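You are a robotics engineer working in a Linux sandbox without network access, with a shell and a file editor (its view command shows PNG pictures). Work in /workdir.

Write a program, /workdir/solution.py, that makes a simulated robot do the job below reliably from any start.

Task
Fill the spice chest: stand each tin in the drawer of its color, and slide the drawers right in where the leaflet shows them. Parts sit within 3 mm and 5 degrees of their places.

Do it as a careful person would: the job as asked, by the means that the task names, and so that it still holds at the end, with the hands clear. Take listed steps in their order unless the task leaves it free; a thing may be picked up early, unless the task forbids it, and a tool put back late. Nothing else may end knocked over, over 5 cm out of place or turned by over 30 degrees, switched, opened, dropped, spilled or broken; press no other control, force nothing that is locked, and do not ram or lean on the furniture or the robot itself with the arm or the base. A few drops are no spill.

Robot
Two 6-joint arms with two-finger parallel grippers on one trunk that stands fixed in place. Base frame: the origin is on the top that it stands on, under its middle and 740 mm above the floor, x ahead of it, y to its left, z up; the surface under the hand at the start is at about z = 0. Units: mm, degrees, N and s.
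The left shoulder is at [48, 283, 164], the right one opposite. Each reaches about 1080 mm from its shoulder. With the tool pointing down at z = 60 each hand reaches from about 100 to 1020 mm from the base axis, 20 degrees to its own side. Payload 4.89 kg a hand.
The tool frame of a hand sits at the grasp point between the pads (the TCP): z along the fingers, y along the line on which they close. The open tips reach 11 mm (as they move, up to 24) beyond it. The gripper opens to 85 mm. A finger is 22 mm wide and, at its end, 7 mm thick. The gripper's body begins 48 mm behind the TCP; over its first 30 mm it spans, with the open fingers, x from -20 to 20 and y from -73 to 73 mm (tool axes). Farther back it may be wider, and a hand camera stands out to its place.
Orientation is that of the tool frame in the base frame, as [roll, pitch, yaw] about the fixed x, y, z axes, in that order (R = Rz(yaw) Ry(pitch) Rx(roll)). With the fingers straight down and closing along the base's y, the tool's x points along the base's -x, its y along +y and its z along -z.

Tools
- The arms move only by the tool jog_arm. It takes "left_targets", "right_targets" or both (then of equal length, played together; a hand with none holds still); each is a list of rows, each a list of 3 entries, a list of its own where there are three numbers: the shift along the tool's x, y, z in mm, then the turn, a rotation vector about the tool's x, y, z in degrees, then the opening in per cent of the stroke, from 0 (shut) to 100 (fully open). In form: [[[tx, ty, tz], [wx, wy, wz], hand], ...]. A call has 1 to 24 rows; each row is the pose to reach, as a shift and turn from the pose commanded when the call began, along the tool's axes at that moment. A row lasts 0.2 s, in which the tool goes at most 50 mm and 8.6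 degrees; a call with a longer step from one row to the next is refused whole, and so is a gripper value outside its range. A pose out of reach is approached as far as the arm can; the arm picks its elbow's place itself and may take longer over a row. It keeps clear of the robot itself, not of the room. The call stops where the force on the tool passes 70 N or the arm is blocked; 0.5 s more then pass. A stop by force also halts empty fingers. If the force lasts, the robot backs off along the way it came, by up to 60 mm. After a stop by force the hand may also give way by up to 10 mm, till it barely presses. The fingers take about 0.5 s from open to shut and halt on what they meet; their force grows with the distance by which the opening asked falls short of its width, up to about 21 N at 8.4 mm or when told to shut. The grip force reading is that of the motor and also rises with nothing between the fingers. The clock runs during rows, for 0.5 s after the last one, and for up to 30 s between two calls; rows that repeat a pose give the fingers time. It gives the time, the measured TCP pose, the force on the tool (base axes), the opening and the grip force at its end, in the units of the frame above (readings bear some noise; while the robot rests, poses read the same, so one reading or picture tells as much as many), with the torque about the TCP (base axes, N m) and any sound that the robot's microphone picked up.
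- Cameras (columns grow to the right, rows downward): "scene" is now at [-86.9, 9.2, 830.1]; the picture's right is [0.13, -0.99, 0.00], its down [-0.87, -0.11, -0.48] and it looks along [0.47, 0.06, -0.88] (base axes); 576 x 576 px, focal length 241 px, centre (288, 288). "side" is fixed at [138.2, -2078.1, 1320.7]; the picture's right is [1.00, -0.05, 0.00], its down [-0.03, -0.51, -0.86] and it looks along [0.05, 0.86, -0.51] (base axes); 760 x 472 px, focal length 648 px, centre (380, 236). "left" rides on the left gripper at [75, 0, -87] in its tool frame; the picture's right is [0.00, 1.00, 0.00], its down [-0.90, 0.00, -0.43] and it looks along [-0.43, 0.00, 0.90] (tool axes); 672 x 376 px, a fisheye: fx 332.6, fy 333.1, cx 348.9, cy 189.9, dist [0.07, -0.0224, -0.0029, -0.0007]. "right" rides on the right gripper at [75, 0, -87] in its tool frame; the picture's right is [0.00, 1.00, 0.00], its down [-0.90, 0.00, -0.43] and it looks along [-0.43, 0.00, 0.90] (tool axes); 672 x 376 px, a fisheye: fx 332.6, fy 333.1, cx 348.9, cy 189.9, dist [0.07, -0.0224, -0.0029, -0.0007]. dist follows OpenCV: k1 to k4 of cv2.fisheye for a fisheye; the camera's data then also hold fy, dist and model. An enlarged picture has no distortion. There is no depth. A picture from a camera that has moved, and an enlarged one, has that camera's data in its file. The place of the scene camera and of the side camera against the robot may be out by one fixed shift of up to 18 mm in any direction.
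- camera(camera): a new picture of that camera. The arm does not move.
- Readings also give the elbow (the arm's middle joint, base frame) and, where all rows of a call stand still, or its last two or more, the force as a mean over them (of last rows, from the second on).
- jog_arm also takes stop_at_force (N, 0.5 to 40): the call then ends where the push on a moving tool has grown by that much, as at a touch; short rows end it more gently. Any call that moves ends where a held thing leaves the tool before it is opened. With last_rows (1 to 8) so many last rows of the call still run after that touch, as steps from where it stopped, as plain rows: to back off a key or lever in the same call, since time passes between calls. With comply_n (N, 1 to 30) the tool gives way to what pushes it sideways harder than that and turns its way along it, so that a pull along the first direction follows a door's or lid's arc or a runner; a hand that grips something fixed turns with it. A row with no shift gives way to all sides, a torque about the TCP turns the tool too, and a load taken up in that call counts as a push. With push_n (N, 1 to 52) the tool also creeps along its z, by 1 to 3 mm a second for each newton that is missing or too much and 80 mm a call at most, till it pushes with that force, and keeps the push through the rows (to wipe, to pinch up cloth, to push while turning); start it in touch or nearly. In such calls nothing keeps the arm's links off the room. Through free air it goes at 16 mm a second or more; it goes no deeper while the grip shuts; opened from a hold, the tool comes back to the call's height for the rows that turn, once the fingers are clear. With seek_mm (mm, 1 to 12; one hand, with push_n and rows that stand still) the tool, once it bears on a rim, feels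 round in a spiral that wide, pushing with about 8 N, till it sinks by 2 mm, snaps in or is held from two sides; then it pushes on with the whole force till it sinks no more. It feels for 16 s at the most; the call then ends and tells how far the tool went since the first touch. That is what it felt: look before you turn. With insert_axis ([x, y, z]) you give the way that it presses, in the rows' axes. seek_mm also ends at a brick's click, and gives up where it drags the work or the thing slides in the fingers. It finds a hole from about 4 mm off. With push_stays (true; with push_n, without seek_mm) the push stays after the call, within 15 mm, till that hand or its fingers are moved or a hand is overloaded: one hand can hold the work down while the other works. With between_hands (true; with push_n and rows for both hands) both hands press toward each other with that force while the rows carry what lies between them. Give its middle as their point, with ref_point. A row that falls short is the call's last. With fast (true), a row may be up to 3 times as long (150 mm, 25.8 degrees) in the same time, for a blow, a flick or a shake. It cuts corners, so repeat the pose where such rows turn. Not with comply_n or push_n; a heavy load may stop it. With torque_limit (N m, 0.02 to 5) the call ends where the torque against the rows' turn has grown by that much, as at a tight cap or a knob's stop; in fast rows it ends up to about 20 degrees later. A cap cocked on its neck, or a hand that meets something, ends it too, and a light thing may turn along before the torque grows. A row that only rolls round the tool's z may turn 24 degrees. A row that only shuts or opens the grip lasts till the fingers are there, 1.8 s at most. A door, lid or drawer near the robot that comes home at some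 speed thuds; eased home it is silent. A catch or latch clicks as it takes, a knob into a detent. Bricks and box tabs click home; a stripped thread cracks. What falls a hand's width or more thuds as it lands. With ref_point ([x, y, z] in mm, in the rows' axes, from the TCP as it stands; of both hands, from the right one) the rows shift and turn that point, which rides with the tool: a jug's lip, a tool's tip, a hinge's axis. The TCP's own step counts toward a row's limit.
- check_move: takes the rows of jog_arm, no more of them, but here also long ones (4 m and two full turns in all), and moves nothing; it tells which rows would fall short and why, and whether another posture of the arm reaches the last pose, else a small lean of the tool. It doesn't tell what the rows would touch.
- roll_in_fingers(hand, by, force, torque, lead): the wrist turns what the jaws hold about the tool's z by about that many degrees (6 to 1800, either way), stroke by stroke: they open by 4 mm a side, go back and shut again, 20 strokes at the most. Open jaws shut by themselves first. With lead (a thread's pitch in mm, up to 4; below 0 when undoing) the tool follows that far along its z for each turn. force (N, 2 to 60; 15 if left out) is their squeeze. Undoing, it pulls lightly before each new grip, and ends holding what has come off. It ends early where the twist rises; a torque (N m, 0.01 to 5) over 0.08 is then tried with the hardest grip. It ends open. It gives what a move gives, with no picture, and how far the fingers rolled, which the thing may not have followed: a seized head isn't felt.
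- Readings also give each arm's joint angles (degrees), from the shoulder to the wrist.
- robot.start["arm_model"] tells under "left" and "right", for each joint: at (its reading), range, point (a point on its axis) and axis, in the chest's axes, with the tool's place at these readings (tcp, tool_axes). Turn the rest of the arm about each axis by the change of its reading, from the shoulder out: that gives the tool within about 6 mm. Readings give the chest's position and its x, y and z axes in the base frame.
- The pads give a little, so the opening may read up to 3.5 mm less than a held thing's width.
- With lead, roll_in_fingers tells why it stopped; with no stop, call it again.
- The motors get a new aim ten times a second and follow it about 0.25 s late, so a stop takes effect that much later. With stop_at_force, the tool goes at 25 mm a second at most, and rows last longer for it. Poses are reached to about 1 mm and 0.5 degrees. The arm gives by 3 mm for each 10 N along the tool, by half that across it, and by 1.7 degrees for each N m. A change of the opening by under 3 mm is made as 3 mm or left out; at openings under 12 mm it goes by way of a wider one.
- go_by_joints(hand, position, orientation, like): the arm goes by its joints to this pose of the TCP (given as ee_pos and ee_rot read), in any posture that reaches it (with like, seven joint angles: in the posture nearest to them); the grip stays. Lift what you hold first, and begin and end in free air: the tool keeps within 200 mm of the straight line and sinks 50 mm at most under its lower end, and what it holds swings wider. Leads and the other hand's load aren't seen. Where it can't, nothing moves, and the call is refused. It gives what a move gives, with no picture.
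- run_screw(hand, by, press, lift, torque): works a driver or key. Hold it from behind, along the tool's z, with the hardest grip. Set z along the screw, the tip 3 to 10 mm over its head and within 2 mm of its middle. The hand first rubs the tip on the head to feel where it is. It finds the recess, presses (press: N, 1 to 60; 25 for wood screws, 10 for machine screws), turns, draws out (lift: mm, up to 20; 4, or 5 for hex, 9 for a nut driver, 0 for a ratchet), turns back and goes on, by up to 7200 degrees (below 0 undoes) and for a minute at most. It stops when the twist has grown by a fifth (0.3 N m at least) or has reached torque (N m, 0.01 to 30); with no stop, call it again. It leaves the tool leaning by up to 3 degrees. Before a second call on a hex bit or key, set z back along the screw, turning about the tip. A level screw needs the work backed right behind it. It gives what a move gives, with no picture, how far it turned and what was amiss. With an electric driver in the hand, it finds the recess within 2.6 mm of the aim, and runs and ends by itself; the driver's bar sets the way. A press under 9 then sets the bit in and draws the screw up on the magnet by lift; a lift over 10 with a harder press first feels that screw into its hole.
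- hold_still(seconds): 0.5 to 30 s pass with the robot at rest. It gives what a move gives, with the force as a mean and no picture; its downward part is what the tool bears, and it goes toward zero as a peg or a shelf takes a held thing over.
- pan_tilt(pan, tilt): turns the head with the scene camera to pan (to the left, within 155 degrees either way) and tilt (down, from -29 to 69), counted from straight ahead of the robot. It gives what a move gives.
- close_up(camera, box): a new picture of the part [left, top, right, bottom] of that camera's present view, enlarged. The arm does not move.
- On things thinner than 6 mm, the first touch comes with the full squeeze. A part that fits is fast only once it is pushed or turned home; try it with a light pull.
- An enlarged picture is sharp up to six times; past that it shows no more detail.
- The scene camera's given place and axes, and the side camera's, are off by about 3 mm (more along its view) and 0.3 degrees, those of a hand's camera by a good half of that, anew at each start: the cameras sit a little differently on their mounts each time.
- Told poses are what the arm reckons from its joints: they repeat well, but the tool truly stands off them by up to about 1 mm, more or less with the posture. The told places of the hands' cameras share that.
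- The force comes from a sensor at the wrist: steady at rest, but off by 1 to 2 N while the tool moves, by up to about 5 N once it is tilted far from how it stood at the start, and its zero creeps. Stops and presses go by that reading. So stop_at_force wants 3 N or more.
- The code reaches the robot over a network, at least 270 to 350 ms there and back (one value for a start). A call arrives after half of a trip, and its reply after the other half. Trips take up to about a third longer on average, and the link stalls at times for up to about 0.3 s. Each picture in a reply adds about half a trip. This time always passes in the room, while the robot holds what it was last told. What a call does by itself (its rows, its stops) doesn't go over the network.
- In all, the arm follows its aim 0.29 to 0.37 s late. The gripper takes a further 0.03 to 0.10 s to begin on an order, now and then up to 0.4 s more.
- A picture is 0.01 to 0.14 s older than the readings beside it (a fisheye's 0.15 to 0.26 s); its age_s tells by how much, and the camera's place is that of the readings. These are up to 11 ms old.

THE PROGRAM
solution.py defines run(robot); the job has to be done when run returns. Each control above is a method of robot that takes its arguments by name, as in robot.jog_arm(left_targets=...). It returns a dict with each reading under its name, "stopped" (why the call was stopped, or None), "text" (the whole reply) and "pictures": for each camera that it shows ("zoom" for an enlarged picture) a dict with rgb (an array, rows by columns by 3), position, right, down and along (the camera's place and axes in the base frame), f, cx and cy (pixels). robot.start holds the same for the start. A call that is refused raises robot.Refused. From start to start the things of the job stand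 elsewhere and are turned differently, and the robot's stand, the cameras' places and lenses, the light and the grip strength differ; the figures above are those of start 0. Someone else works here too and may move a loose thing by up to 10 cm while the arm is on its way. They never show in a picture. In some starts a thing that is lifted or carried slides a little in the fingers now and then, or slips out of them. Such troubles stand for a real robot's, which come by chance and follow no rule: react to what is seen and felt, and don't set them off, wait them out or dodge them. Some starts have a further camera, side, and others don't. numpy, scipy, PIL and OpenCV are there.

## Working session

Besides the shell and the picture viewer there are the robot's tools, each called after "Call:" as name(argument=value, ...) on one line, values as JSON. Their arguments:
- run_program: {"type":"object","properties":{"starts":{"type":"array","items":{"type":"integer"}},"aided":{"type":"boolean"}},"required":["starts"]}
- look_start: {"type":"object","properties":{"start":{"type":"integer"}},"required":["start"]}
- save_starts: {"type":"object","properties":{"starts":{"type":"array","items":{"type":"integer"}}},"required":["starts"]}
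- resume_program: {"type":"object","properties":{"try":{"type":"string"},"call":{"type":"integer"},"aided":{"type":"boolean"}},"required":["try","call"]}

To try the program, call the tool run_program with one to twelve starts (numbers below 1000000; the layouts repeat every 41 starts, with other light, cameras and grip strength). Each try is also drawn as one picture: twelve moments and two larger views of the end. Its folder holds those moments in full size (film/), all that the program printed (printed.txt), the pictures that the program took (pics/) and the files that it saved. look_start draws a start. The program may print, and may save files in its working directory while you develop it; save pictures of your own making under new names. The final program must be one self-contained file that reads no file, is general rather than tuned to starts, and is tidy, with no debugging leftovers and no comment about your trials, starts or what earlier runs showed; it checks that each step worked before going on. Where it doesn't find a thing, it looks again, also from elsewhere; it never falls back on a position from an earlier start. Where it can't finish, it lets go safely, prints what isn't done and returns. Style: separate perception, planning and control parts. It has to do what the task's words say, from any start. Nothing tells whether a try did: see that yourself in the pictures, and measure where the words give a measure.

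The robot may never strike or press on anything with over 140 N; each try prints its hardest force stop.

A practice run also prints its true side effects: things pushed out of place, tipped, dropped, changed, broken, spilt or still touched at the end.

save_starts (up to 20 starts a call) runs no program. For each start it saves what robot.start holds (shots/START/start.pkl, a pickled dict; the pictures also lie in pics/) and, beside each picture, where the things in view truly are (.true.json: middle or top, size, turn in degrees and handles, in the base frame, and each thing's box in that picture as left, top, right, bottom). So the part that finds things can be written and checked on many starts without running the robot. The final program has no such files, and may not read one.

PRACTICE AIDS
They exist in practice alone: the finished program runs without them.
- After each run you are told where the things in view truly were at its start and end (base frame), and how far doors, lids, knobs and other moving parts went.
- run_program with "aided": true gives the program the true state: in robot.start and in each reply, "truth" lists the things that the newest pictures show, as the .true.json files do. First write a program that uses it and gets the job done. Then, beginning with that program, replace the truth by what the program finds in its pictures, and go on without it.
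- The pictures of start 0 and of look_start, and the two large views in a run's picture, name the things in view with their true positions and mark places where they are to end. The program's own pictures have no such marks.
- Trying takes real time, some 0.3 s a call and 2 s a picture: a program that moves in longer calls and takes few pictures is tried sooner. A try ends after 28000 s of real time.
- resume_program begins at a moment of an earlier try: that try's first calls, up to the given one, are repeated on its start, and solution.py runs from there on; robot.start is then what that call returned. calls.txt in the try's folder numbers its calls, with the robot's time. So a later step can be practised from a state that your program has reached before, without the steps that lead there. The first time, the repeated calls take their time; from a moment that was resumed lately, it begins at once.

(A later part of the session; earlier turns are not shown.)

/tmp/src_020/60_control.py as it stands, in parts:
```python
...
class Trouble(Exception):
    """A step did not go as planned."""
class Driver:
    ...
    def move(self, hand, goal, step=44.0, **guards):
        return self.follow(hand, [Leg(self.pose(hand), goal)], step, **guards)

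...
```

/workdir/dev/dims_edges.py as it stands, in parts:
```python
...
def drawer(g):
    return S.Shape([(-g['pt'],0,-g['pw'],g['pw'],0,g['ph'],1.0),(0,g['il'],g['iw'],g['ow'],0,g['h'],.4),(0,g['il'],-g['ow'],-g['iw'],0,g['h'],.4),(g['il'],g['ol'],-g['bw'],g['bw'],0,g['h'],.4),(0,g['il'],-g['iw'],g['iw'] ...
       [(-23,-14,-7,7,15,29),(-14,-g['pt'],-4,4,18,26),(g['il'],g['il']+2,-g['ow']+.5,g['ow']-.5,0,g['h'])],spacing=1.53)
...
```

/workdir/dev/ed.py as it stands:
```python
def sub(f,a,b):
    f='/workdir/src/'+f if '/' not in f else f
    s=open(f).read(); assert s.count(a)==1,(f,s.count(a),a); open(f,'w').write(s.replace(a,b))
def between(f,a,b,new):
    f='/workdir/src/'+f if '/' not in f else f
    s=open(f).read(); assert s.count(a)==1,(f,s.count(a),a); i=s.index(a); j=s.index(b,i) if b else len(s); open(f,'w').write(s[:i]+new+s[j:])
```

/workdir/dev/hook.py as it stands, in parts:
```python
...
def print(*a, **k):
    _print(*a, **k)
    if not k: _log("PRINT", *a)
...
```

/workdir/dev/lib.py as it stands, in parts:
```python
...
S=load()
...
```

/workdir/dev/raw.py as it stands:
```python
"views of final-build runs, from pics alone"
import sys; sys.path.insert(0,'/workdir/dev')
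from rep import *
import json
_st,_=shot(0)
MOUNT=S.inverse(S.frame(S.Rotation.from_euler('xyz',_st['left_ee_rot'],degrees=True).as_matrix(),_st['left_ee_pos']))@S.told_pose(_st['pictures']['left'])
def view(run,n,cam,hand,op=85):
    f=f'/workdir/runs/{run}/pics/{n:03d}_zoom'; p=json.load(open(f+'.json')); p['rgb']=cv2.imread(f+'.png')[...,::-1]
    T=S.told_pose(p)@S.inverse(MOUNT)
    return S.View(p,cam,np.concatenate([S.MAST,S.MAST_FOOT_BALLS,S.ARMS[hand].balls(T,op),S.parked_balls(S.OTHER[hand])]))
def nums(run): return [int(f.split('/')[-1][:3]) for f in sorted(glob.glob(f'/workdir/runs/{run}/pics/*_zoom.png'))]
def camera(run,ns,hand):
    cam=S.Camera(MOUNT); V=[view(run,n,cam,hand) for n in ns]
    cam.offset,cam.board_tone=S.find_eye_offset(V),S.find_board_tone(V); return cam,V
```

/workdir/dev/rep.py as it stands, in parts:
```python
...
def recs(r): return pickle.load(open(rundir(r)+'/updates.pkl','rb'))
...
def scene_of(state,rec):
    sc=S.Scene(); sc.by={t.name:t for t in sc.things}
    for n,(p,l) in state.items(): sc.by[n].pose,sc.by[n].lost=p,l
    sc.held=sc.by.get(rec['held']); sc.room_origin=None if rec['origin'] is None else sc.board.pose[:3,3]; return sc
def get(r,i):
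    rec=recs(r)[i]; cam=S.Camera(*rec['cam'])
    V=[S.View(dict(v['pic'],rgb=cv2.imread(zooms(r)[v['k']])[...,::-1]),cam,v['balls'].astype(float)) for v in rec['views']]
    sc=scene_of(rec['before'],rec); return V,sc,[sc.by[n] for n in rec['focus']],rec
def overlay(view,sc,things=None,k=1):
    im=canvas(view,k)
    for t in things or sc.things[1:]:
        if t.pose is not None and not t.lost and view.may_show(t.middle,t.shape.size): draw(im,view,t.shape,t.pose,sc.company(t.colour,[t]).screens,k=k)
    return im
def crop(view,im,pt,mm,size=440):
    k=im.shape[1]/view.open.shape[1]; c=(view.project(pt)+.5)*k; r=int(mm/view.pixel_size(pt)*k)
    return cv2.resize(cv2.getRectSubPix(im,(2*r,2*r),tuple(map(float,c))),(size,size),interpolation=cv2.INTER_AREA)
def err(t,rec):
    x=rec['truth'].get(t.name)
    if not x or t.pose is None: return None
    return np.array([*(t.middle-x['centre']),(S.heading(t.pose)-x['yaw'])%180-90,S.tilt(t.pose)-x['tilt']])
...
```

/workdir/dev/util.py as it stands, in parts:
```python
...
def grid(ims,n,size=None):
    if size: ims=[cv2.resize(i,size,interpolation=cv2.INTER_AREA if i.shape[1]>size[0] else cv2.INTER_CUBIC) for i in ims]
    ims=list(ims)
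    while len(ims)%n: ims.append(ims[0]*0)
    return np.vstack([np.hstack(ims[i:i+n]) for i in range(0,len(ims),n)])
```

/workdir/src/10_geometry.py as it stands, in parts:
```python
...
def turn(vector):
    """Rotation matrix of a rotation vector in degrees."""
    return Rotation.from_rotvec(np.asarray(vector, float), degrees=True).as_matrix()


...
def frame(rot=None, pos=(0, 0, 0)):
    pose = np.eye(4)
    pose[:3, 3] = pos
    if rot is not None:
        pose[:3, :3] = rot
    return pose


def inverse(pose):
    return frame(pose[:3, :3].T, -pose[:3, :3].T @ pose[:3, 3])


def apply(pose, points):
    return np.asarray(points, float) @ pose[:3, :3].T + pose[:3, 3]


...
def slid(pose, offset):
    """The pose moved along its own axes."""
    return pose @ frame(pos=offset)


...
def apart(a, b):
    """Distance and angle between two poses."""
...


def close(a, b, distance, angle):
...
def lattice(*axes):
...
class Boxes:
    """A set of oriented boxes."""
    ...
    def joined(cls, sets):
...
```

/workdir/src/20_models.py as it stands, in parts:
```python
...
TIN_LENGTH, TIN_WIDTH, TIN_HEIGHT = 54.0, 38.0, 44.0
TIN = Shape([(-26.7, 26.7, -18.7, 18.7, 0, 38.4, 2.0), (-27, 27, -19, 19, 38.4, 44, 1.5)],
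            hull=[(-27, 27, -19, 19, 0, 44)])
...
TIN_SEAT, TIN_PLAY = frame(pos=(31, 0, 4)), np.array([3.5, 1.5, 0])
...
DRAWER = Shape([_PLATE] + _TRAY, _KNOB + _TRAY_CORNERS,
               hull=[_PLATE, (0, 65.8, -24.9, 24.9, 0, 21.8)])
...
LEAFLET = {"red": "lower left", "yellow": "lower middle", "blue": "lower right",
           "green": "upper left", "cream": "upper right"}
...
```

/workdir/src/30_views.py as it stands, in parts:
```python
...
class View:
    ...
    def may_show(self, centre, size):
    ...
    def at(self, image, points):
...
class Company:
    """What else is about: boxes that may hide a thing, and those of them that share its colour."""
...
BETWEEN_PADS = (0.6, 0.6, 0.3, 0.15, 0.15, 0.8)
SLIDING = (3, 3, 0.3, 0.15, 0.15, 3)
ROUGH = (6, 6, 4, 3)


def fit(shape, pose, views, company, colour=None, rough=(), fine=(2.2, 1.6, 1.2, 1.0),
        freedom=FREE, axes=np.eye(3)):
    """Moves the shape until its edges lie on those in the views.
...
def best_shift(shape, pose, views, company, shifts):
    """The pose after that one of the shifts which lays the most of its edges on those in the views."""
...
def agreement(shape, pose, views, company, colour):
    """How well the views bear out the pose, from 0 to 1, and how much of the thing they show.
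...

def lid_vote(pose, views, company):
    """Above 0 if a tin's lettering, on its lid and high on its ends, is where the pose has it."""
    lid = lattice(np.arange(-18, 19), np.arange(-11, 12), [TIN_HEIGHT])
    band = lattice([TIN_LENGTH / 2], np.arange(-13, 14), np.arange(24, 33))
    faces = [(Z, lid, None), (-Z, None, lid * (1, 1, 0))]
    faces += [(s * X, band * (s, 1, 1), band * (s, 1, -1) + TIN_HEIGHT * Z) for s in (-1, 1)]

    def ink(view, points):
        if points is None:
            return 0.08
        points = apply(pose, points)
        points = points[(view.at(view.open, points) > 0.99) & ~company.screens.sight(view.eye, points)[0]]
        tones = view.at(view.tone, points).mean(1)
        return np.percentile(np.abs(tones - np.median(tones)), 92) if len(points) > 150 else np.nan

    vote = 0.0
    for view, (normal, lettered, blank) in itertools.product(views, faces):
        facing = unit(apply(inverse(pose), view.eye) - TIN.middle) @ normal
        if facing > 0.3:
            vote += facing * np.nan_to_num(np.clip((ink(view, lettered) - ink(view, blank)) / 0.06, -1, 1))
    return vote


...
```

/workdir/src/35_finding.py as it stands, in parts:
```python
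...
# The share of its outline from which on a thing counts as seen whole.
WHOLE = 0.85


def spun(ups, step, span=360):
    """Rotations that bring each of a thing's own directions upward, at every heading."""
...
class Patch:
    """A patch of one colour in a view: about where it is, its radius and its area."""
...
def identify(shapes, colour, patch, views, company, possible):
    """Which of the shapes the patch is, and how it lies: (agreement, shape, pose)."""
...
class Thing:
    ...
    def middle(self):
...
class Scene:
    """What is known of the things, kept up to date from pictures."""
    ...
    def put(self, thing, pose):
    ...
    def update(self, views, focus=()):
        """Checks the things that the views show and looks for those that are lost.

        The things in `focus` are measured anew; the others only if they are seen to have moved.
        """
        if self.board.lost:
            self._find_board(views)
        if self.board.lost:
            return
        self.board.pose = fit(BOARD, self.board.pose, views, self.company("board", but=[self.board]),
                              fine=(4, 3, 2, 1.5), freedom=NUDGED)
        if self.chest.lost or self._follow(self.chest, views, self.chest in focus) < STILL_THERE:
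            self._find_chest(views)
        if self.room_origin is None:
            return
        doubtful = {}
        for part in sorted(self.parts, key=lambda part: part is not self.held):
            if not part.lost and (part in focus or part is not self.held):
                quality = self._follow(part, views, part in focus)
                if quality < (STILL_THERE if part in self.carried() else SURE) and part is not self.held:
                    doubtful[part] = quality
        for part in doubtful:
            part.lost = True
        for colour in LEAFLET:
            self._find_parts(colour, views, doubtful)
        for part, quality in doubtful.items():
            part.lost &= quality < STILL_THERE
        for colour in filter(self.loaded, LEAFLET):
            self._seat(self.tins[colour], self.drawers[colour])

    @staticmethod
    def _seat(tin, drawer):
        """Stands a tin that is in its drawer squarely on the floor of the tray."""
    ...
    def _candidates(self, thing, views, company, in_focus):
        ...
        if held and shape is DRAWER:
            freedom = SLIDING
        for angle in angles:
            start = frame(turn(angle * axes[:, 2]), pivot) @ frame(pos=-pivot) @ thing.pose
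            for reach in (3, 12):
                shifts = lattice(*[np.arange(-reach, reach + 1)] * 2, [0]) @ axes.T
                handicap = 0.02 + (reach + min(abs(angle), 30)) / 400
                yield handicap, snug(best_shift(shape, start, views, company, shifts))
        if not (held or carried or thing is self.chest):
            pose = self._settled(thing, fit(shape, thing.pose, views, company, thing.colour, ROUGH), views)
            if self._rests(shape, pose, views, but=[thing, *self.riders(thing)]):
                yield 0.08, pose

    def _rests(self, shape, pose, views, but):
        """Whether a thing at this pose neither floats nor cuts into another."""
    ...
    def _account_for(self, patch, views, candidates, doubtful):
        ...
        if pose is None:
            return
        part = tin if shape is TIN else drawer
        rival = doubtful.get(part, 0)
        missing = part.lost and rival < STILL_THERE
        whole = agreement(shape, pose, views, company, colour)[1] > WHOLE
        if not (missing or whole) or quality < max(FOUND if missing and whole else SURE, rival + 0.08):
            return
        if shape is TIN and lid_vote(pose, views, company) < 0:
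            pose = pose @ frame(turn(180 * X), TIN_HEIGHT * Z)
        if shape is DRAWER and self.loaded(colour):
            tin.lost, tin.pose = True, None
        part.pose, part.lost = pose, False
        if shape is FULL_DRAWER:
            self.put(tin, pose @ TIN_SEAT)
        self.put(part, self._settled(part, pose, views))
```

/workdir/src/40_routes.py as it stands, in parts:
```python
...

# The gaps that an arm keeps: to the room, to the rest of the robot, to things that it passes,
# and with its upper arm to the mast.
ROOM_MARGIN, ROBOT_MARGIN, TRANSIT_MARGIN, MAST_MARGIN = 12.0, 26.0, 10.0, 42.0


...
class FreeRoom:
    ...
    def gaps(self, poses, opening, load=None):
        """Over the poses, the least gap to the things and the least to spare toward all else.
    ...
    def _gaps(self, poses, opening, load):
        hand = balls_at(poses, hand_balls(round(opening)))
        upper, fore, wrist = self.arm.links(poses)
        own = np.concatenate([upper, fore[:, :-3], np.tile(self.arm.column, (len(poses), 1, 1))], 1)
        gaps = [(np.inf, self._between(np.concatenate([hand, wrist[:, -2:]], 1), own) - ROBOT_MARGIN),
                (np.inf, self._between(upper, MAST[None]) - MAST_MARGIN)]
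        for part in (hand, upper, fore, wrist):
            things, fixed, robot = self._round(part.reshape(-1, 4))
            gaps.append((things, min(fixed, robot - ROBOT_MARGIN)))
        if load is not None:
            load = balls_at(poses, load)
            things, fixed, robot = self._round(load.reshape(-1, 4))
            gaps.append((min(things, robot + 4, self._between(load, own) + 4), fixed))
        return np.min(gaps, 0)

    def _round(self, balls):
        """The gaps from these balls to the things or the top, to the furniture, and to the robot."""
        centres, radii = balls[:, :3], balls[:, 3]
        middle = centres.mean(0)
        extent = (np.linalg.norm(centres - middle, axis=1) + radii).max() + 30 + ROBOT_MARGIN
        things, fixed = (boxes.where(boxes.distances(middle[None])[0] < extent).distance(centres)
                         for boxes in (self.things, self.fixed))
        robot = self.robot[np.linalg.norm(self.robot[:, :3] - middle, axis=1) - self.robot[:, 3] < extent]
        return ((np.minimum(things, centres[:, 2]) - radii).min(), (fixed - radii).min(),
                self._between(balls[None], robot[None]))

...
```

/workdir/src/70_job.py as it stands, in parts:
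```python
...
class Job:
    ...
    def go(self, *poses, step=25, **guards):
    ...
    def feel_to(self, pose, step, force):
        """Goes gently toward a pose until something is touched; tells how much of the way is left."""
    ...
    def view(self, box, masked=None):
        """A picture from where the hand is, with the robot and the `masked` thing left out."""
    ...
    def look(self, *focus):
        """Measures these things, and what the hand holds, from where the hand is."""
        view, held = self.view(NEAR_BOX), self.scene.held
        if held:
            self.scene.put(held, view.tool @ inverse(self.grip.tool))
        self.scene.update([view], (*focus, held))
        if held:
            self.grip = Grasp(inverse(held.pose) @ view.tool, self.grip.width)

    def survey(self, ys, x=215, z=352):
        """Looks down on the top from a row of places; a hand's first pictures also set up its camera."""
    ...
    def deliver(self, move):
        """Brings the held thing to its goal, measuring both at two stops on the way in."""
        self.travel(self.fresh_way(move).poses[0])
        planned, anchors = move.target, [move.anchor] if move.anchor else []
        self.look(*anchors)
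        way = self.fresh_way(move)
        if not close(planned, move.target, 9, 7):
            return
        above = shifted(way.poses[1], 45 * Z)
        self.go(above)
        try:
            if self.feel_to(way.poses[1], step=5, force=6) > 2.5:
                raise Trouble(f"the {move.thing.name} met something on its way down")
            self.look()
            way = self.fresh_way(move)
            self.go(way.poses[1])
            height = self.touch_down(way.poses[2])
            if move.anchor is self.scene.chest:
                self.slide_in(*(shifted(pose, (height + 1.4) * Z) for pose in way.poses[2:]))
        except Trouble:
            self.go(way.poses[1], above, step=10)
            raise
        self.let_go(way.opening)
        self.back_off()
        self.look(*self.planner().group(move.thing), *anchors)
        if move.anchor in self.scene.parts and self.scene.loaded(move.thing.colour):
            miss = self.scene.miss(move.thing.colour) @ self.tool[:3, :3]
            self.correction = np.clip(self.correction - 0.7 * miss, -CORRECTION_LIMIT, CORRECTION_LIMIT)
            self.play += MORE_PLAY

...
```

View /tmp/o.png

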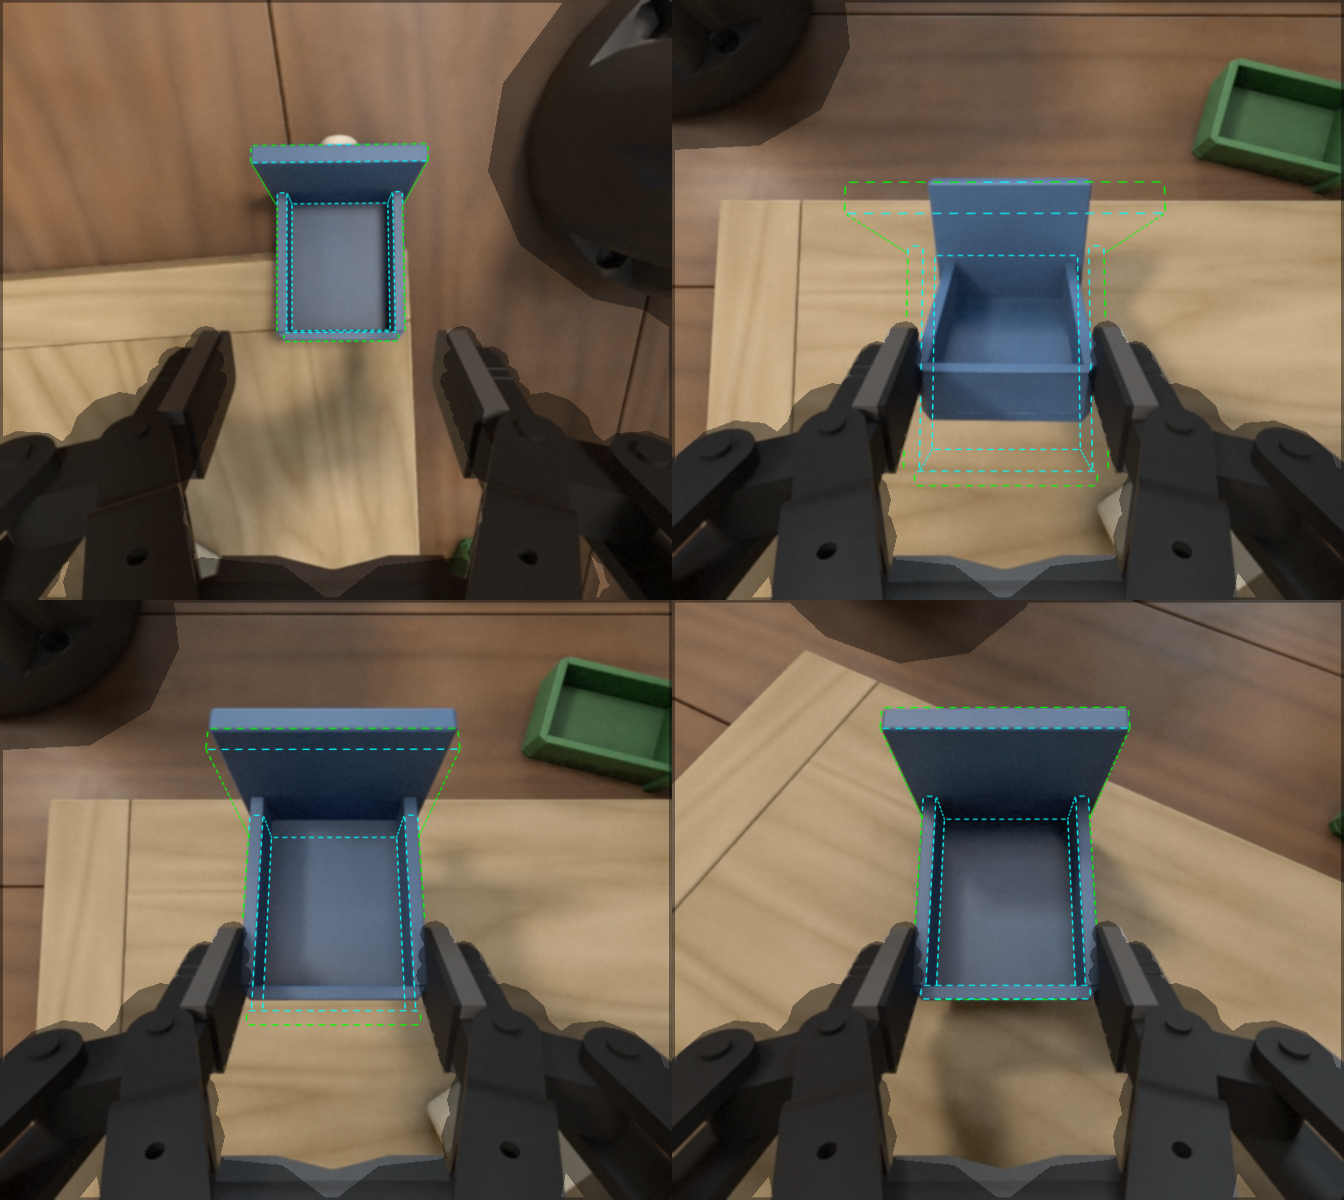

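```bash
cd /workdir && cp -r src dev/src_024 && python - <<'E'
import sys; sys.path.insert(0,'dev')
from ed import *
# 1. tray check
sub('35_finding.py','''WHOLE = 0.85
''','''WHOLE = 0.85
# Levels of evidence for a tin in a tray.
TRAY_EMPTY, TRAY_FULL, TRAY_BLOCKED = 0.55, 0.85, 1.0
''')
sub('35_finding.py','''        for colour in filter(self.loaded, LEAFLET):
            self._seat(self.tins[colour], self.drawers[colour])
''','''        for tin, drawer in zip(self.tins.values(), self.drawers.values()):
            if not drawer.lost and (tin.lost or self.loaded(tin.colour)):
                self._check_tray(tin, drawer, views)
            if self.loaded(tin.colour):
                self._seat(tin, drawer)

    def _check_tray(self, tin, drawer, views):
        """Settles whether a tin is in its drawer, where its colour does not give it away.

        The evidence is how well its own edges fit, and how well it accounts for those of the
        drawer that are not to be seen.
        """
        colour, loaded = tin.colour, self.loaded(tin.colour)
        company, others = self.company(colour, but=[tin]), self.company(colour, but=[tin, drawer])

        def evidence_for(pose):
            covered = Company(Boxes.joined([others.screens, TIN.boxes.at(pose)]), others.kin)
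            under, bare = (agreement(DRAWER, drawer.pose, views, c, colour)[0] for c in (covered, others))
            return agreement(TIN, pose, views, company, colour)[0] + 2 * (under - bare)

        seat = tin.pose if loaded else drawer.pose @ TIN_SEAT
        if agreement(TIN, seat, views, company, colour)[1] < 0.45:
            tin.lost &= not loaded
            return
        seat = fit(TIN, seat, views, company, freedom=IN_ITS_TRAY, axes=drawer.pose[:3, :3])
        if evidence_for(seat) > (TRAY_EMPTY if loaded else TRAY_FULL):
            self.put(tin, tin.pose if loaded else seat)
        elif loaded:
            tin.lost, tin.pose = True, None
        elif drawer is not self.held:
            spot = apply(seat, TIN.middle)
            patch = min((Patch(view, spot, TIN.size, 1.0) for view in views if view.may_show(spot, TIN.size)),
                        key=Patch.rank)
            pose = identify([TIN], colour, patch, views, company,
                            lambda shape, pose: self._rests(shape, pose, views, but=[tin]))[2]
            if pose is not None and evidence_for(pose) > TRAY_BLOCKED:
                self.put(tin, lid_up(pose, views, company))
''')
sub('35_finding.py','''        if shape is TIN and lid_vote(pose, views, company) < 0:
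            pose = pose @ frame(turn(180 * X), TIN_HEIGHT * Z)
''','''        if shape is TIN:
            pose = with_lid(pose, views, company)
''')
sub('35_finding.py','lid_up(pose','with_lid(pose')
sub('30_views.py','''def lid_vote(pose, views, company):
    """Above 0 if a tin's lettering, on its lid and high on its ends, is where the pose has it."""''',
'''def with_lid(pose, views, company):
    """A tin's pose, turned over if its lettering, on its lid and high on its ends, says so."""''')
sub('30_views.py','''    return vote
''','''    return pose if vote >= 0 else pose @ frame(turn(180 * X), TIN_HEIGHT * Z)
''')
sub('30_views.py','''SLIDING = (3, 3, 0.3, 0.15, 0.15, 3)
''','''SLIDING = (3, 3, 0.3, 0.15, 0.15, 3)
DANGLING = (30, 30, 0.3, 0.15, 0.15, 40)
IN_ITS_TRAY = (2, 1, 0.002, 0.002, 0.002, 1)
''')
# 2. wider in-hand search
sub('35_finding.py','''        if not (held or carried or thing is self.chest):
''','''        if held:
            for angle in (0, 30, -30, 60, -60):
                start = frame(turn(angle * axes[:, 2]), pivot) @ frame(pos=-pivot) @ thing.pose
                yield 0.15, fit(shape, start, views, company, thing.colour, (16, 12, 9) + ROUGH,
                                freedom=DANGLING, axes=axes)
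        elif not (carried or thing is self.chest):
''')
# 3. retreat
sub('70_job.py','''        try:
            if self.feel_to(way.poses[1], step=5, force=6) > 2.5:
                raise Trouble(f"the {move.thing.name} met something on its way down")
            self.look()
''','''        if self.feel_to(way.poses[1], step=5, force=6) > 2.5:
            self.go(above, step=10)
            raise Trouble(f"the {move.thing.name} met something on its way down")
        try:
            self.look()
''')
E
grep -n "lid_vote" -r src dev/*.py | grep -v final_; python /tmp/b.py
```

```text
[6, 9, 11, 14, 18, 24, 33, 37, 43, 47, 56, 60]
[-0.61 -1.04 -0.05] [ 0.85  0.01 -0.46] [213.96   1.22 352.48]
28.01095035929034 [ 218.04 -394.47   37.8 ]
28.020766922251493 [ 218.18 -396.39   38.7 ]
[[-0.87  0.   -0.5  41.64]
 [ 0.    1.    0.    0.  ]
 [ 0.5   0.   -0.87 22.5 ]
 [ 0.    0.    0.    1.  ]] 8 (np.float64(2.873502082481105), np.float64(0.7668794992690888))
173 [0.85 1.06] 0.15 [52.7 53.4]
173 [0.85 1.06] 0.15 [52.6 53.4]
173 [0.85 1.05] 0.15 [52.6 53.4]
173 [0.43 0.32] 0.12 [68.6 85.7]
tilt 53.375363073485644
178 [0.97 1.02] 0.15 [43.5 41.5]
178 [0.97 1.02] 0.12 [43.5 41.5]
178 [0.97 1.02] 0.15 [43.5 41.5]
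178 [0.97 1.02] 0.15 [43.5 41.5]
tilt 12.405632413660497
184 [0.93 1.02] 0.15 [1.1 1.4]
184 [0.93 1.02] 0.03 [1.  1.3]
184 [0.93 1.02] 0.05 [1.  1.3]
184 [0.93 1.02] 0.04 [0.6 0.7]
tilt 0.21369707136286004
```

View /tmp/o.png

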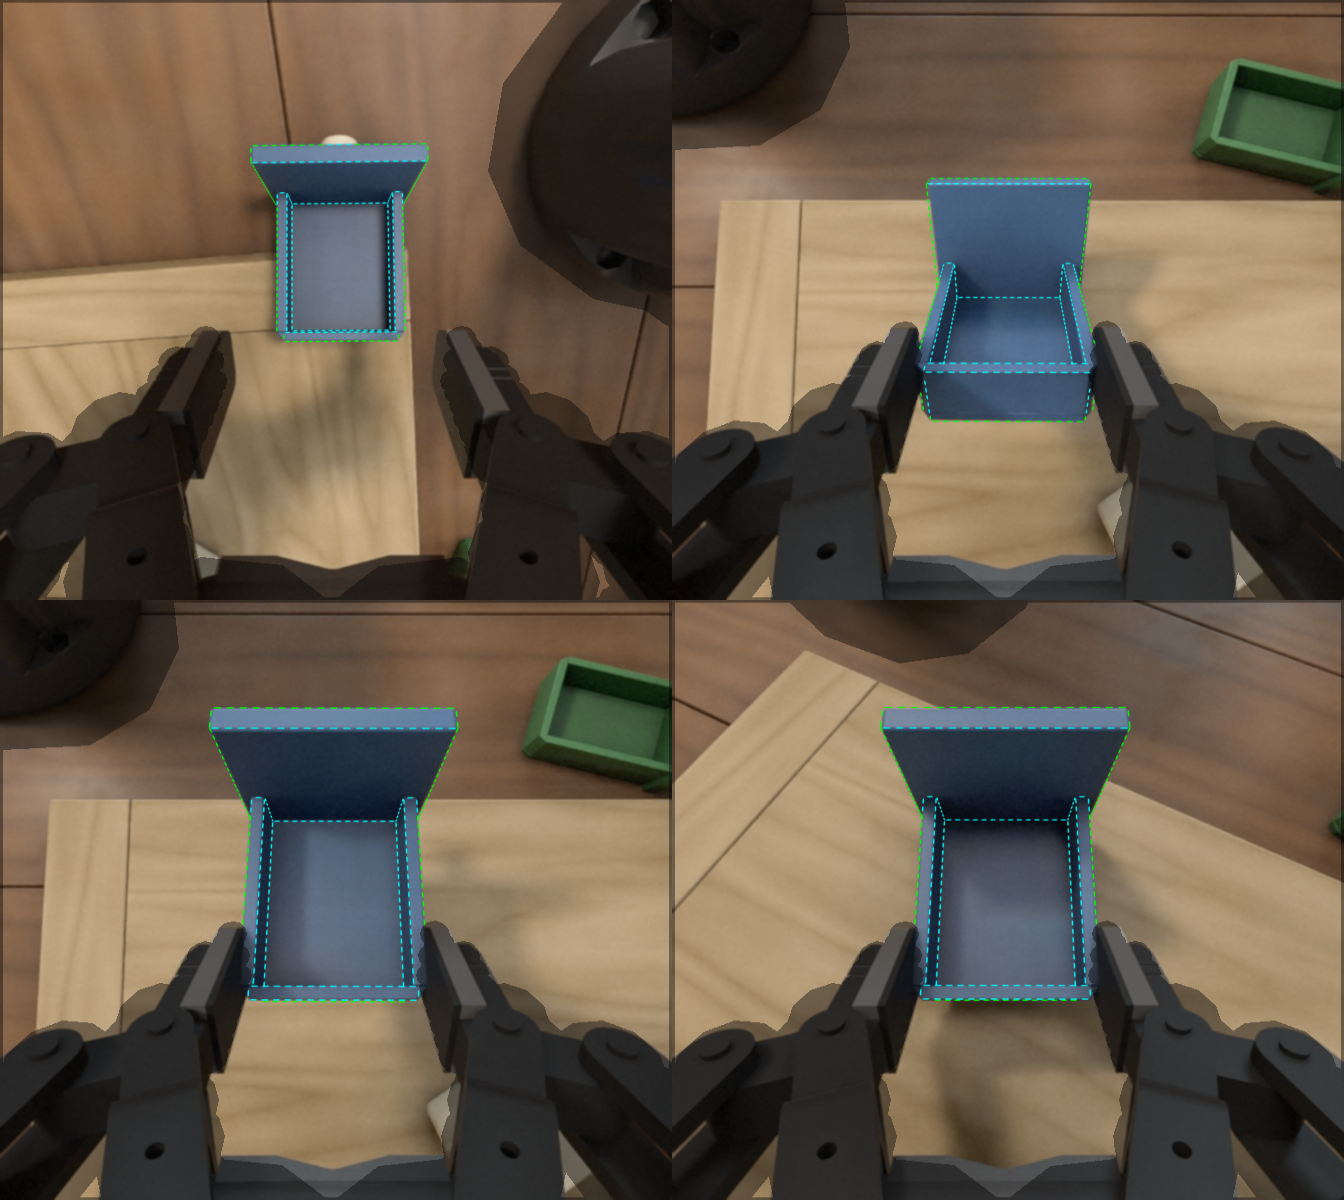

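```bash
cd /workdir && python - <<'E'
import sys; sys.path.insert(0,'dev')
from ed import *
sub('40_routes.py','''# The gaps that an arm keeps: to the room, to the rest of the robot, to things that it passes,
# and with its upper arm to the mast.
ROOM_MARGIN, ROBOT_MARGIN, TRANSIT_MARGIN, MAST_MARGIN = 12.0, 26.0, 10.0, 42.0
''','''# The gaps that an arm keeps: to the room, to the rest of the robot, to things that it passes,
# with its upper arm to the mast, and with its links to any thing.
ROOM_MARGIN, ROBOT_MARGIN, TRANSIT_MARGIN, MAST_MARGIN, LINK_MARGIN = 12.0, 26.0, 10.0, 42.0, 35.0
''')
sub('40_routes.py','''            gaps.append((things, min(fixed, robot - ROBOT_MARGIN)))
''','''            gaps.append((things - LINK_MARGIN * (part is not hand), min(fixed, robot - ROBOT_MARGIN)))
''')
sub('40_routes.py','.max() + 30 + ROBOT_MARGIN','.max() + 30 + LINK_MARGIN')
E
cat > dev/regress.py <<'E'
"replays all updates and lists those that end differently"
import sys; sys.path.insert(0,'/workdir/dev')
from rep import *
n=0
for r in sys.argv[1:]:
  for d in sorted(glob.glob(f'/workdir/runs/{r}*')):
    for i,rec in enumerate(recs(d)):
        V,sc,f,rec=get(d,i); sc.update(V,f); n+=1
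        for t in sc.parts:
            p,l=rec['after'][t.name]
            if l!=t.lost or (p is None)!=(t.pose is None) or (p is not None and not S.close(p,t.pose,1,1.5)):
                e=err(t,rec); x=rec['truth'].get(t.name)
                print(d.split('/')[-1],i,t.name,'held' if t is sc.held else '','lost',l,'->',t.lost,'' if p is None or t.pose is None else np.round(S.apart(p,t.pose),1),'err new',e,'old',None if p is None or not x else (S.apply(p,t.shape.middle)-x['centre']).round(1),flush=True)
    recs.cache_clear()
print(n,'updates')
E
cat > /tmp/c.py <<'E'
import sys; sys.path.insert(0,'/workdir/dev')
from raw import *
for run,c,sets in (('024_start6029','yellow',[(221,),(224,227),(229,231,233,235),(240,242,244,246)]),('024_start6024','green',[(311,313),(315,317,319,321),(324,327,329,331),(334,336,338,340)])):
    N=nums(run); camR,V=camera(run,N[:4],'right'); sc0=S.Scene(); sc0.update(V)
    for ns in sets:
        for hand in S.ARMS:
            v=view(run,ns[-1],camR,hand)
        sc=S.copy.deepcopy(sc0); t,d=sc.tins[c],sc.drawers[c]
        hand='left' if ns[0] in (221,224,229,324) else 'right'
        cam,V=camera(run,ns,hand) if len(ns)>1 else (camera(run,(229,231,233,235),hand)[0],None)
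        if V is None: V=[view(run,ns[0],cam,hand,56)]
        if c=='green':
            t.lost=d.lost=True; t.pose=None; sc.update(V); print(' first',d.lost,t.lost,d.middle)
        t.lost,t.pose=True,None; t0=time.time(); sc._check_tray(t,d,V)
        print(run,ns,'tin lost',t.lost,None if t.pose is None else (t.middle.round(),sc.loaded(c)),'%.1fs'%(time.time()-t0))
E
(timeout 570 python dev/regress.py 023_start600 023_start6012 023_start6013 023_start6014 > /tmp/r1.txt & timeout 570 python /tmp/c.py; wait); cat /tmp/r1.txt
```

```text
024_start6029 (221,) tin lost True None 0.4s
024_start6029 (224, 227) tin lost False (array([256., 245.,  40.]), True) 0.1s
024_start6029 (229, 231, 233, 235) tin lost False (array([256., 246.,  40.]), True) 0.1s
024_start6029 (240, 242, 244, 246) tin lost False (array([255., 245.,  40.]), True) 0.2s
453 updatesTraceback (most recent call last):
  File "/tmp/c.py", line 13, in <module>
    t.lost=d.lost=True; t.pose=None; sc.update(V); print(' first',d.lost,t.lost,d.middle)
                                     ~~~~~~~~~^^^
  File "/workdir/src/35_finding.py", line 282, in update
    self._find_parts(colour, views, doubtful)
    ~~~~~~~~~~~~~~~~^^^^^^^^^^^^^^^^^^^^^^^^^
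  File "/workdir/src/35_finding.py", line 461, in _find_parts
    self._account_for(tried[-1], views, candidates, doubtful)
    ~~~~~~~~~~~~~~~~~^^^^^^^^^^^^^^^^^^^^^^^^^^^^^^^^^^^^^^^^
  File "/workdir/src/35_finding.py", line 478, in _account_for
    quality, shape, pose = identify(shapes, colour, patch, views, company, possible)
                           ~~~~~~~~^^^^^^^^^^^^^^^^^^^^^^^^^^^^^^^^^^^^^^^^^^^^^^^^^
  File "/workdir/src/35_finding.py", line 142, in identify
    for score, pose in guesses(shape, colour, patch, TURNS[shape][stage])]
                                                     ~~~~~^^^^^^^
KeyError: <S.Shape object at 0x7f0881e759a0>
```

```bash
cd /workdir && sed -i 's/sc=S.copy.deepcopy(sc0);/sc=scene_of({x.name:(x.pose,x.lost) for x in sc0.things},dict(held=None,origin=1));/' /tmp/c.py && (timeout 570 python dev/regress.py 023_start6015 023_start6016 023_start6017 023_start6018 023_start6019 023_start6020 > /tmp/r1.txt & timeout 570 python /tmp/c.py; wait); cat /tmp/r1.txt
```

```text
024_start6029 (221,) tin lost True None 0.6s
024_start6029 (224, 227) tin lost False (array([256., 245.,  40.]), True) 0.1s
024_start6029 (229, 231, 233, 235) tin lost False (array([256., 246.,  40.]), True) 0.1s
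024_start6029 (240, 242, 244, 246) tin lost False (array([255., 245.,  40.]), True) 0.1s
 first False True [118.18 153.24  28.49]
024_start6024 (311, 313) tin lost True None 0.6s
 first False False [118.09 153.    28.5 ]
024_start6024 (315, 317, 319, 321) tin lost False (array([125., 154.,  26.]), True) 0.1s
 first False False [118.41 154.    28.54]
024_start6024 (324, 327, 329, 331) tin lost True None 1.3s
 first False False [118.41 153.2   28.48]
024_start6024 (334, 336, 338, 340) tin lost False (array([129., 154.,  26.]), True) 0.1s
456 updates
```

```bash
cd /workdir && (timeout 570 python dev/simn.py 1 $(seq 0 20) > /tmp/s1.txt 2>&1 & timeout 570 python dev/simn.py 1 $(seq 21 40) > /tmp/s2.txt 2>&1; wait); cat /tmp/s1.txt /tmp/s2.txt | cut -c1-150
```

```text
0 1 FAIL 2 s 3 TROUBLE there is no free way for the arm
1 1 FAIL 2 s 2 TROUBLE there is no free way for the arm
2 1 FAIL 1 s 3 TROUBLE there is no free way for the arm
3 1 FAIL 6 s 3 Looking: there is no free way for the arm. Looking: there is no free way for the arm. Looking: there is no free way for the arm. The bo
4 1 FAIL 2 s 2 TROUBLE there is no free way for the arm
5 1 FAIL 1 s 3 TROUBLE there is no free way for the arm
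6 1 FAIL 2 s 3 TROUBLE there is no free way for the arm
7 1 FAIL 3 s 2 TROUBLE there is no free way for the arm
8 1 FAIL 2 s 3 TROUBLE there is no free way for the arm
9 1 FAIL 9 s 3 Looking: there is no free way for the arm. Looking: there is no free way for the arm. Looking: there is no free way for the arm. The bo
10 1 FAIL 11 s 3 Looking: there is no free way for the arm. Looking: there is no free way for the arm. Looking: there is no free way for the arm. The 
11 1 FAIL 1 s 3 TROUBLE there is no free way for the arm
12 1 FAIL 8 s 3 Looking: there is no free way for the arm. Looking: there is no free way for the arm. Looking: there is no free way for the arm. The b
13 1 OK 8 s 259
14 1 FAIL 8 s 3 Looking: there is no free way for the arm. Looking: there is no free way for the arm. Looking: there is no free way for the arm. The b
15 1 FAIL 1 s 3 TROUBLE there is no free way for the arm
16 1 FAIL 9 s 3 Looking: there is no free way for the arm. Looking: there is no free way for the arm. Looking: there is no free way for the arm. The b
17 1 FAIL 9 s 3 Looking: there is no free way for the arm. Looking: there is no free way for the arm. Looking: there is no free way for the arm. The b
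18 1 FAIL 14 s 3 Looking: there is no free way for the arm. Looking: there is no free way for the arm. Looking: there is no free way for the arm. The 
19 1 FAIL 2 s 3 TROUBLE there is no free way for the arm
20 1 FAIL 0 s 2 TROUBLE there is no free way for the arm
21 1 FAIL 2 s 2 TROUBLE there is no free way for the arm
22 1 FAIL 1 s 3 TROUBLE there is no free way for the arm
23 1 FAIL 0 s 2 TROUBLE there is no free way for the arm
24 1 FAIL 2 s 3 TROUBLE there is no free way for the arm
25 1 FAIL 2 s 2 TROUBLE there is no free way for the arm
26 1 FAIL 2 s 3 TROUBLE there is no free way for the arm
27 1 FAIL 7 s 3 Looking: there is no free way for the arm. Looking: there is no free way for the arm. Looking: there is no free way for the arm. The b
28 1 FAIL 1 s 3 TROUBLE there is no free way for the arm
29 1 FAIL 1 s 3 TROUBLE there is no free way for the arm
30 1 FAIL 1 s 3 TROUBLE there is no free way for the arm
31 1 FAIL 8 s 3 Looking: there is no free way for the arm. Looking: there is no free way for the arm. Looking: there is no free way for the arm. The b
32 1 FAIL 2 s 3 TROUBLE there is no free way for the arm
33 1 FAIL 2 s 2 TROUBLE there is no free way for the arm
34 1 FAIL 1 s 2 TROUBLE there is no free way for the arm
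35 1 FAIL 15 s 3 Looking: there is no free way for the arm. Looking: there is no free way for the arm. Looking: there is no free way for the arm. The 
36 1 FAIL 2 s 3 TROUBLE there is no free way for the arm
37 1 FAIL 1 s 2 TROUBLE there is no free way for the arm
38 1 FAIL 0 s 2 TROUBLE there is no free way for the arm
39 1 FAIL 1 s 3 TROUBLE there is no free way for the arm
40 1 OK 9 s 276
```

```bash
cd /workdir && python - <<'E'
import sys; sys.path.insert(0,'dev')
from ed import *
sub('40_routes.py','''        for part in (hand, upper, fore, wrist):
''','''        for part, margin in ((hand, 0), (upper, 0), (fore, WRIST_MARGIN), (wrist, WRIST_MARGIN)):
''')
sub('40_routes.py','things - LINK_MARGIN * (part is not hand)','things - margin')
sub('40_routes.py','.max() + 30 + LINK_MARGIN','.max() + 30 + WRIST_MARGIN')
sub('40_routes.py','MAST_MARGIN, LINK_MARGIN','MAST_MARGIN, WRIST_MARGIN')
sub('40_routes.py','and with its links to any thing','and with its forearm and wrist to any thing')
E
cat > /tmp/d.py <<'E'
import sys; sys.path.insert(0,'/workdir/dev')
from raw import *
run,c='024_start6024','green'; N=nums(run); camR,V=camera(run,N[:4],'right'); sc0=S.Scene(); sc0.update(V); ims=[]
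for ns,hand in (((311,313),'right'),((315,317,319,321),'right'),((324,327,329,331),'left')):
    sc=scene_of({x.name:(x.pose,x.lost) for x in sc0.things},dict(held=None,origin=1)); t,d=sc.tins[c],sc.drawers[c]
    cam,V=camera(run,ns,hand); t.lost=d.lost=True; t.pose=None; sc.update(V); t.lost=True
    co=sc.company(c,[t]); ot=sc.company(c,[t,d]); seat=d.pose@S.TIN_SEAT
    for nm,p in (('seat',seat),('fit',S.fit(S.TIN,seat,V,co,freedom=S.IN_ITS_TRAY,axes=d.pose[:3,:3])),('shift',S.fit(S.TIN,S.best_shift(S.TIN,seat,V,co,S.lattice(np.arange(-3.5,4),np.arange(-1.5,2),[0])@d.pose[:3,:3].T),V,co,freedom=S.IN_ITS_TRAY,axes=d.pose[:3,:3]))):
        cov=S.Company(S.Boxes.joined([ot.screens,S.TIN.boxes.at(p)]),ot.kin)
        print(ns,nm,(S.inverse(seat)@p)[:3,3].round(1),np.round(S.agreement(S.TIN,p,V,co,c),2),[round(S.agreement(S.DRAWER,d.pose,V,k,c)[0],2) for k in (cov,ot)])
    t.pose,t.lost=p,False
    for v in V:
        if v.may_show(d.middle,10): ims.append(crop(v,overlay(v,sc,[t,d],k=3),d.middle,60,400))
cv2.imwrite('/tmp/o.png',grid(ims,4))
E
python /tmp/d.py
```

```text
(311, 313) seat [0. 0. 0.] [0.55 0.96] [np.float64(0.88), np.float64(0.83)]
(311, 313) fit [0.7 0.8 0. ] [0.61 0.96] [np.float64(0.87), np.float64(0.83)]
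(311, 313) shift [-1.6  1.1  0. ] [0.68 0.96] [np.float64(0.88), np.float64(0.83)]
(315, 317, 319, 321) seat [0. 0. 0.] [0.49 1.06] [np.float64(0.77), np.float64(0.7)]
(315, 317, 319, 321) fit [-2.9  1.1  0. ] [0.69 1.08] [np.float64(0.79), np.float64(0.7)]
(315, 317, 319, 321) shift [-4.1  1.3  0. ] [0.66 1.1 ] [np.float64(0.79), np.float64(0.7)]
(324, 327, 329, 331) seat [0. 0. 0.] [0.48 1.05] [np.float64(0.83), np.float64(0.75)]
(324, 327, 329, 331) fit [-1.8  1.5  0. ] [0.63 1.1 ] [np.float64(0.84), np.float64(0.75)]
(324, 327, 329, 331) shift [-4.5  1.7 -0. ] [0.79 0.87] [np.float64(0.85), np.float64(0.75)]
```

View /tmp/o.png

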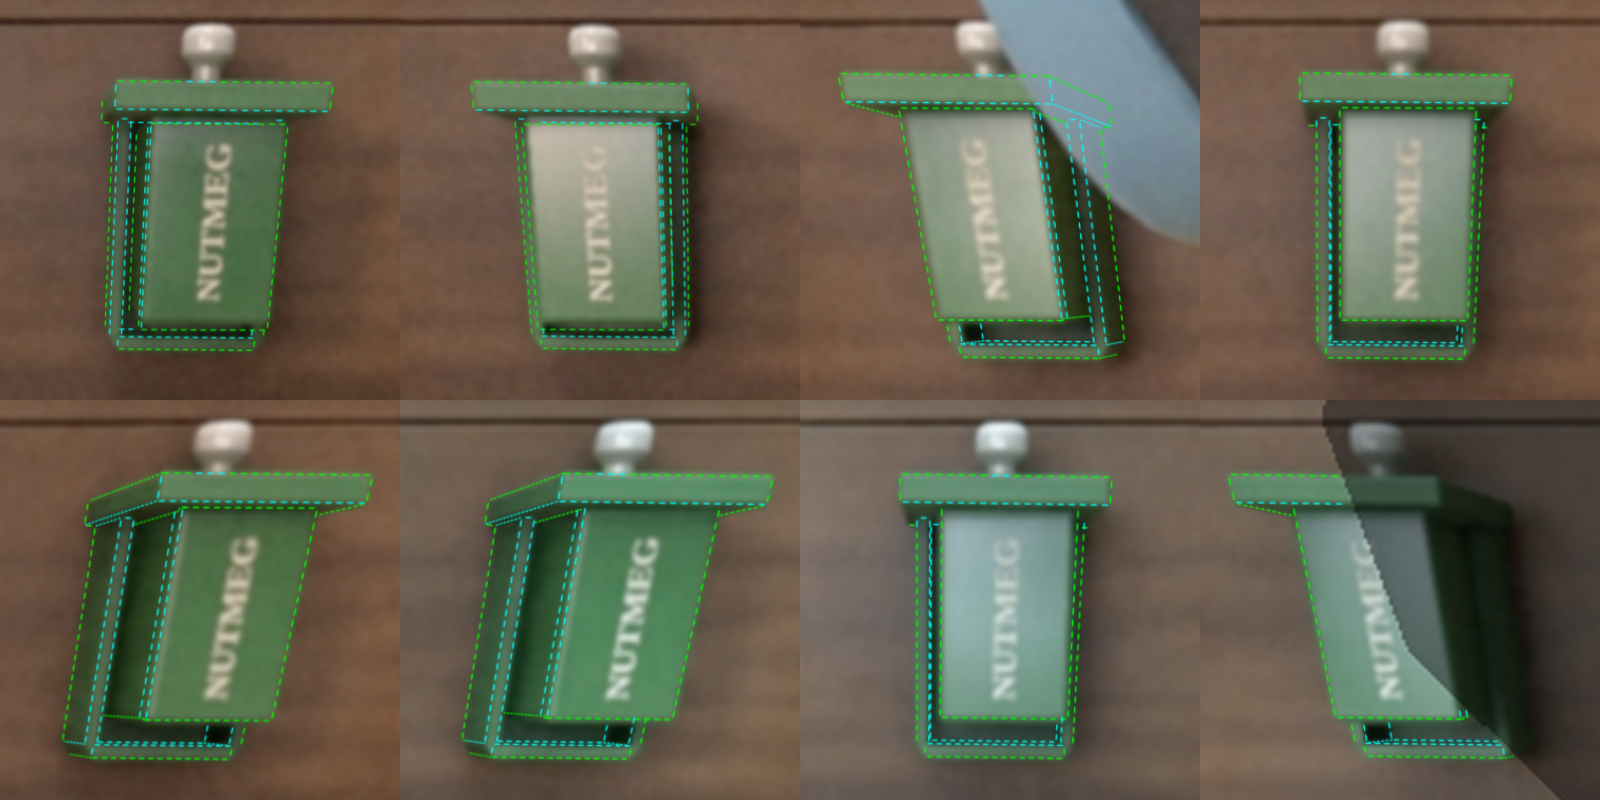

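```bash
cd /workdir && cat > /tmp/e.py <<'E'
import sys; sys.path.insert(0,'/workdir/dev')
from raw import *
def score(sc,t,d,V):
    c=t.colour; co=sc.company(c,[t]); ot=sc.company(c,[t,d]); seat=d.pose@S.TIN_SEAT
    if S.agreement(S.TIN,seat,V,co,c)[1]<.45: return None
    bare=S.agreement(S.DRAWER,d.pose,V,ot,c)[0]; r=[]
    for x in (-3,0,3):
        p=S.fit(S.TIN,S.slid(seat,x*S.X),V,co,freedom=S.IN_ITS_TRAY,axes=d.pose[:3,:3]); cov=S.Company(S.Boxes.joined([ot.screens,S.TIN.boxes.at(p)]),ot.kin)
        r.append(S.agreement(S.TIN,p,V,co,c)[0]+2*(S.agreement(S.DRAWER,d.pose,V,cov,c)[0]-bare))
    # lettering
    pts=S.apply(p,S.lattice(np.arange(-17,17.1,.5),np.arange(-4,4.1,1),[44])); ink=[]
    for v in V:
        if v.at(v.open,pts).min()>.99:
            g=v.at(v.tone,pts).mean(1).reshape(-1,9); ink.append(np.median(np.abs(g[3:]-g[:-3]).mean(1)))
    return max(r),max(ink,default=np.nan)
if sys.argv[1]=='full':
  for run,c,sets in (('024_start6029','yellow',[((224,227),'left'),((229,231,233,235),'left'),((240,242,244,246),'right')]),('024_start6024','green',(((311,313),'right'),((315,317,319,321),'right'),((324,327,329,331),'left'),((334,336,338,340),'right')))):
    N=nums(run); camR,V=camera(run,N[:4],'right'); sc0=S.Scene(); sc0.update(V)
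    for ns,hand in sets:
        sc=scene_of({x.name:(x.pose,x.lost) for x in sc0.things},dict(held=None,origin=1)); t,d=sc.tins[c],sc.drawers[c]
        cam,V=camera(run,ns,hand); t.lost=d.lost=True; t.pose=None; sc.update(V); print(run,ns,np.round(score(sc,t,d,V),3))
else:
  out=[]
  for r in sys.argv[1:]:
    for dd in sorted(glob.glob(f'/workdir/runs/{r}*')):
      for i,rec in enumerate(recs(dd)):
        if len(rec['views'])>1:
            V,_,f,rec=get(dd,i); sc=scene_of(rec['after'],dict(rec,origin=1))
            for c in S.LEAFLET:
                t,d=sc.tins[c],sc.drawers[c]
                if not d.lost and not t.lost and t is not sc.held and d is not sc.held:
                    s=score(sc,t,d,V)
                    if s: out.append((sc.loaded(c),c,*s))
  for lab in (False,True):
    a=np.array([x[2:] for x in out if x[0]==lab]); print(lab,len(a),np.percentile(a[:,0],[0,5,50,90,95,99,100]).round(2),np.nanpercentile(a[:,1],[0,5,50,90,95,99,100]).round(3))
  print(sorted([x for x in out if not x[0]],key=lambda x:-x[2])[:8])
E
(python /tmp/e.py full > /tmp/e1.txt & timeout 570 python /tmp/e.py 020 022 023; wait); cat /tmp/e1.txt
```

```text
False 161 [0.2  0.36 0.49 0.6  0.64 0.7  0.77] [0.01 0.01 0.02 0.06 0.07 0.1  0.11]
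True 3 [0.93 0.95 1.08 1.1  1.1  1.11 1.11] [0.06 0.06 0.07 0.15 0.15 0.16 0.16]
[(False, 'blue', np.float64(0.7703524389348764), np.float32(0.040859237)), (False, 'yellow', np.float64(0.7074386813200682), np.float32(0.012323512)), (False, 'yellow', np.float64(0.6986030573311085), np.float32(0.02319185)), (False, 'yellow', np.float64(0.6596385134072079), np.float32(0.013759851)), (False, 'yellow', np.float64(0.6498909286397238), np.float32(0.045105614)), (False, 'yellow', np.float64(0.6478276465913553), np.float32(0.013401827)), (False, 'blue', np.float64(0.6477005855834282), np.float32(0.057957266)), (False, 'blue', np.float64(0.6452343689119691), np.float32(0.029216051))]
024_start6029 (224, 227) [1.08 0.1 ]
024_start6029 (229, 231, 233, 235) [0.96 0.05]
024_start6029 (240, 242, 244, 246) [0.93 0.07]
024_start6024 (311, 313) [0.81 0.2 ]
024_start6024 (315, 317, 319, 321) [0.88 0.16]
024_start6024 (324, 327, 329, 331) [0.98 0.18]
024_start6024 (334, 336, 338, 340) [1.03 0.27]
```

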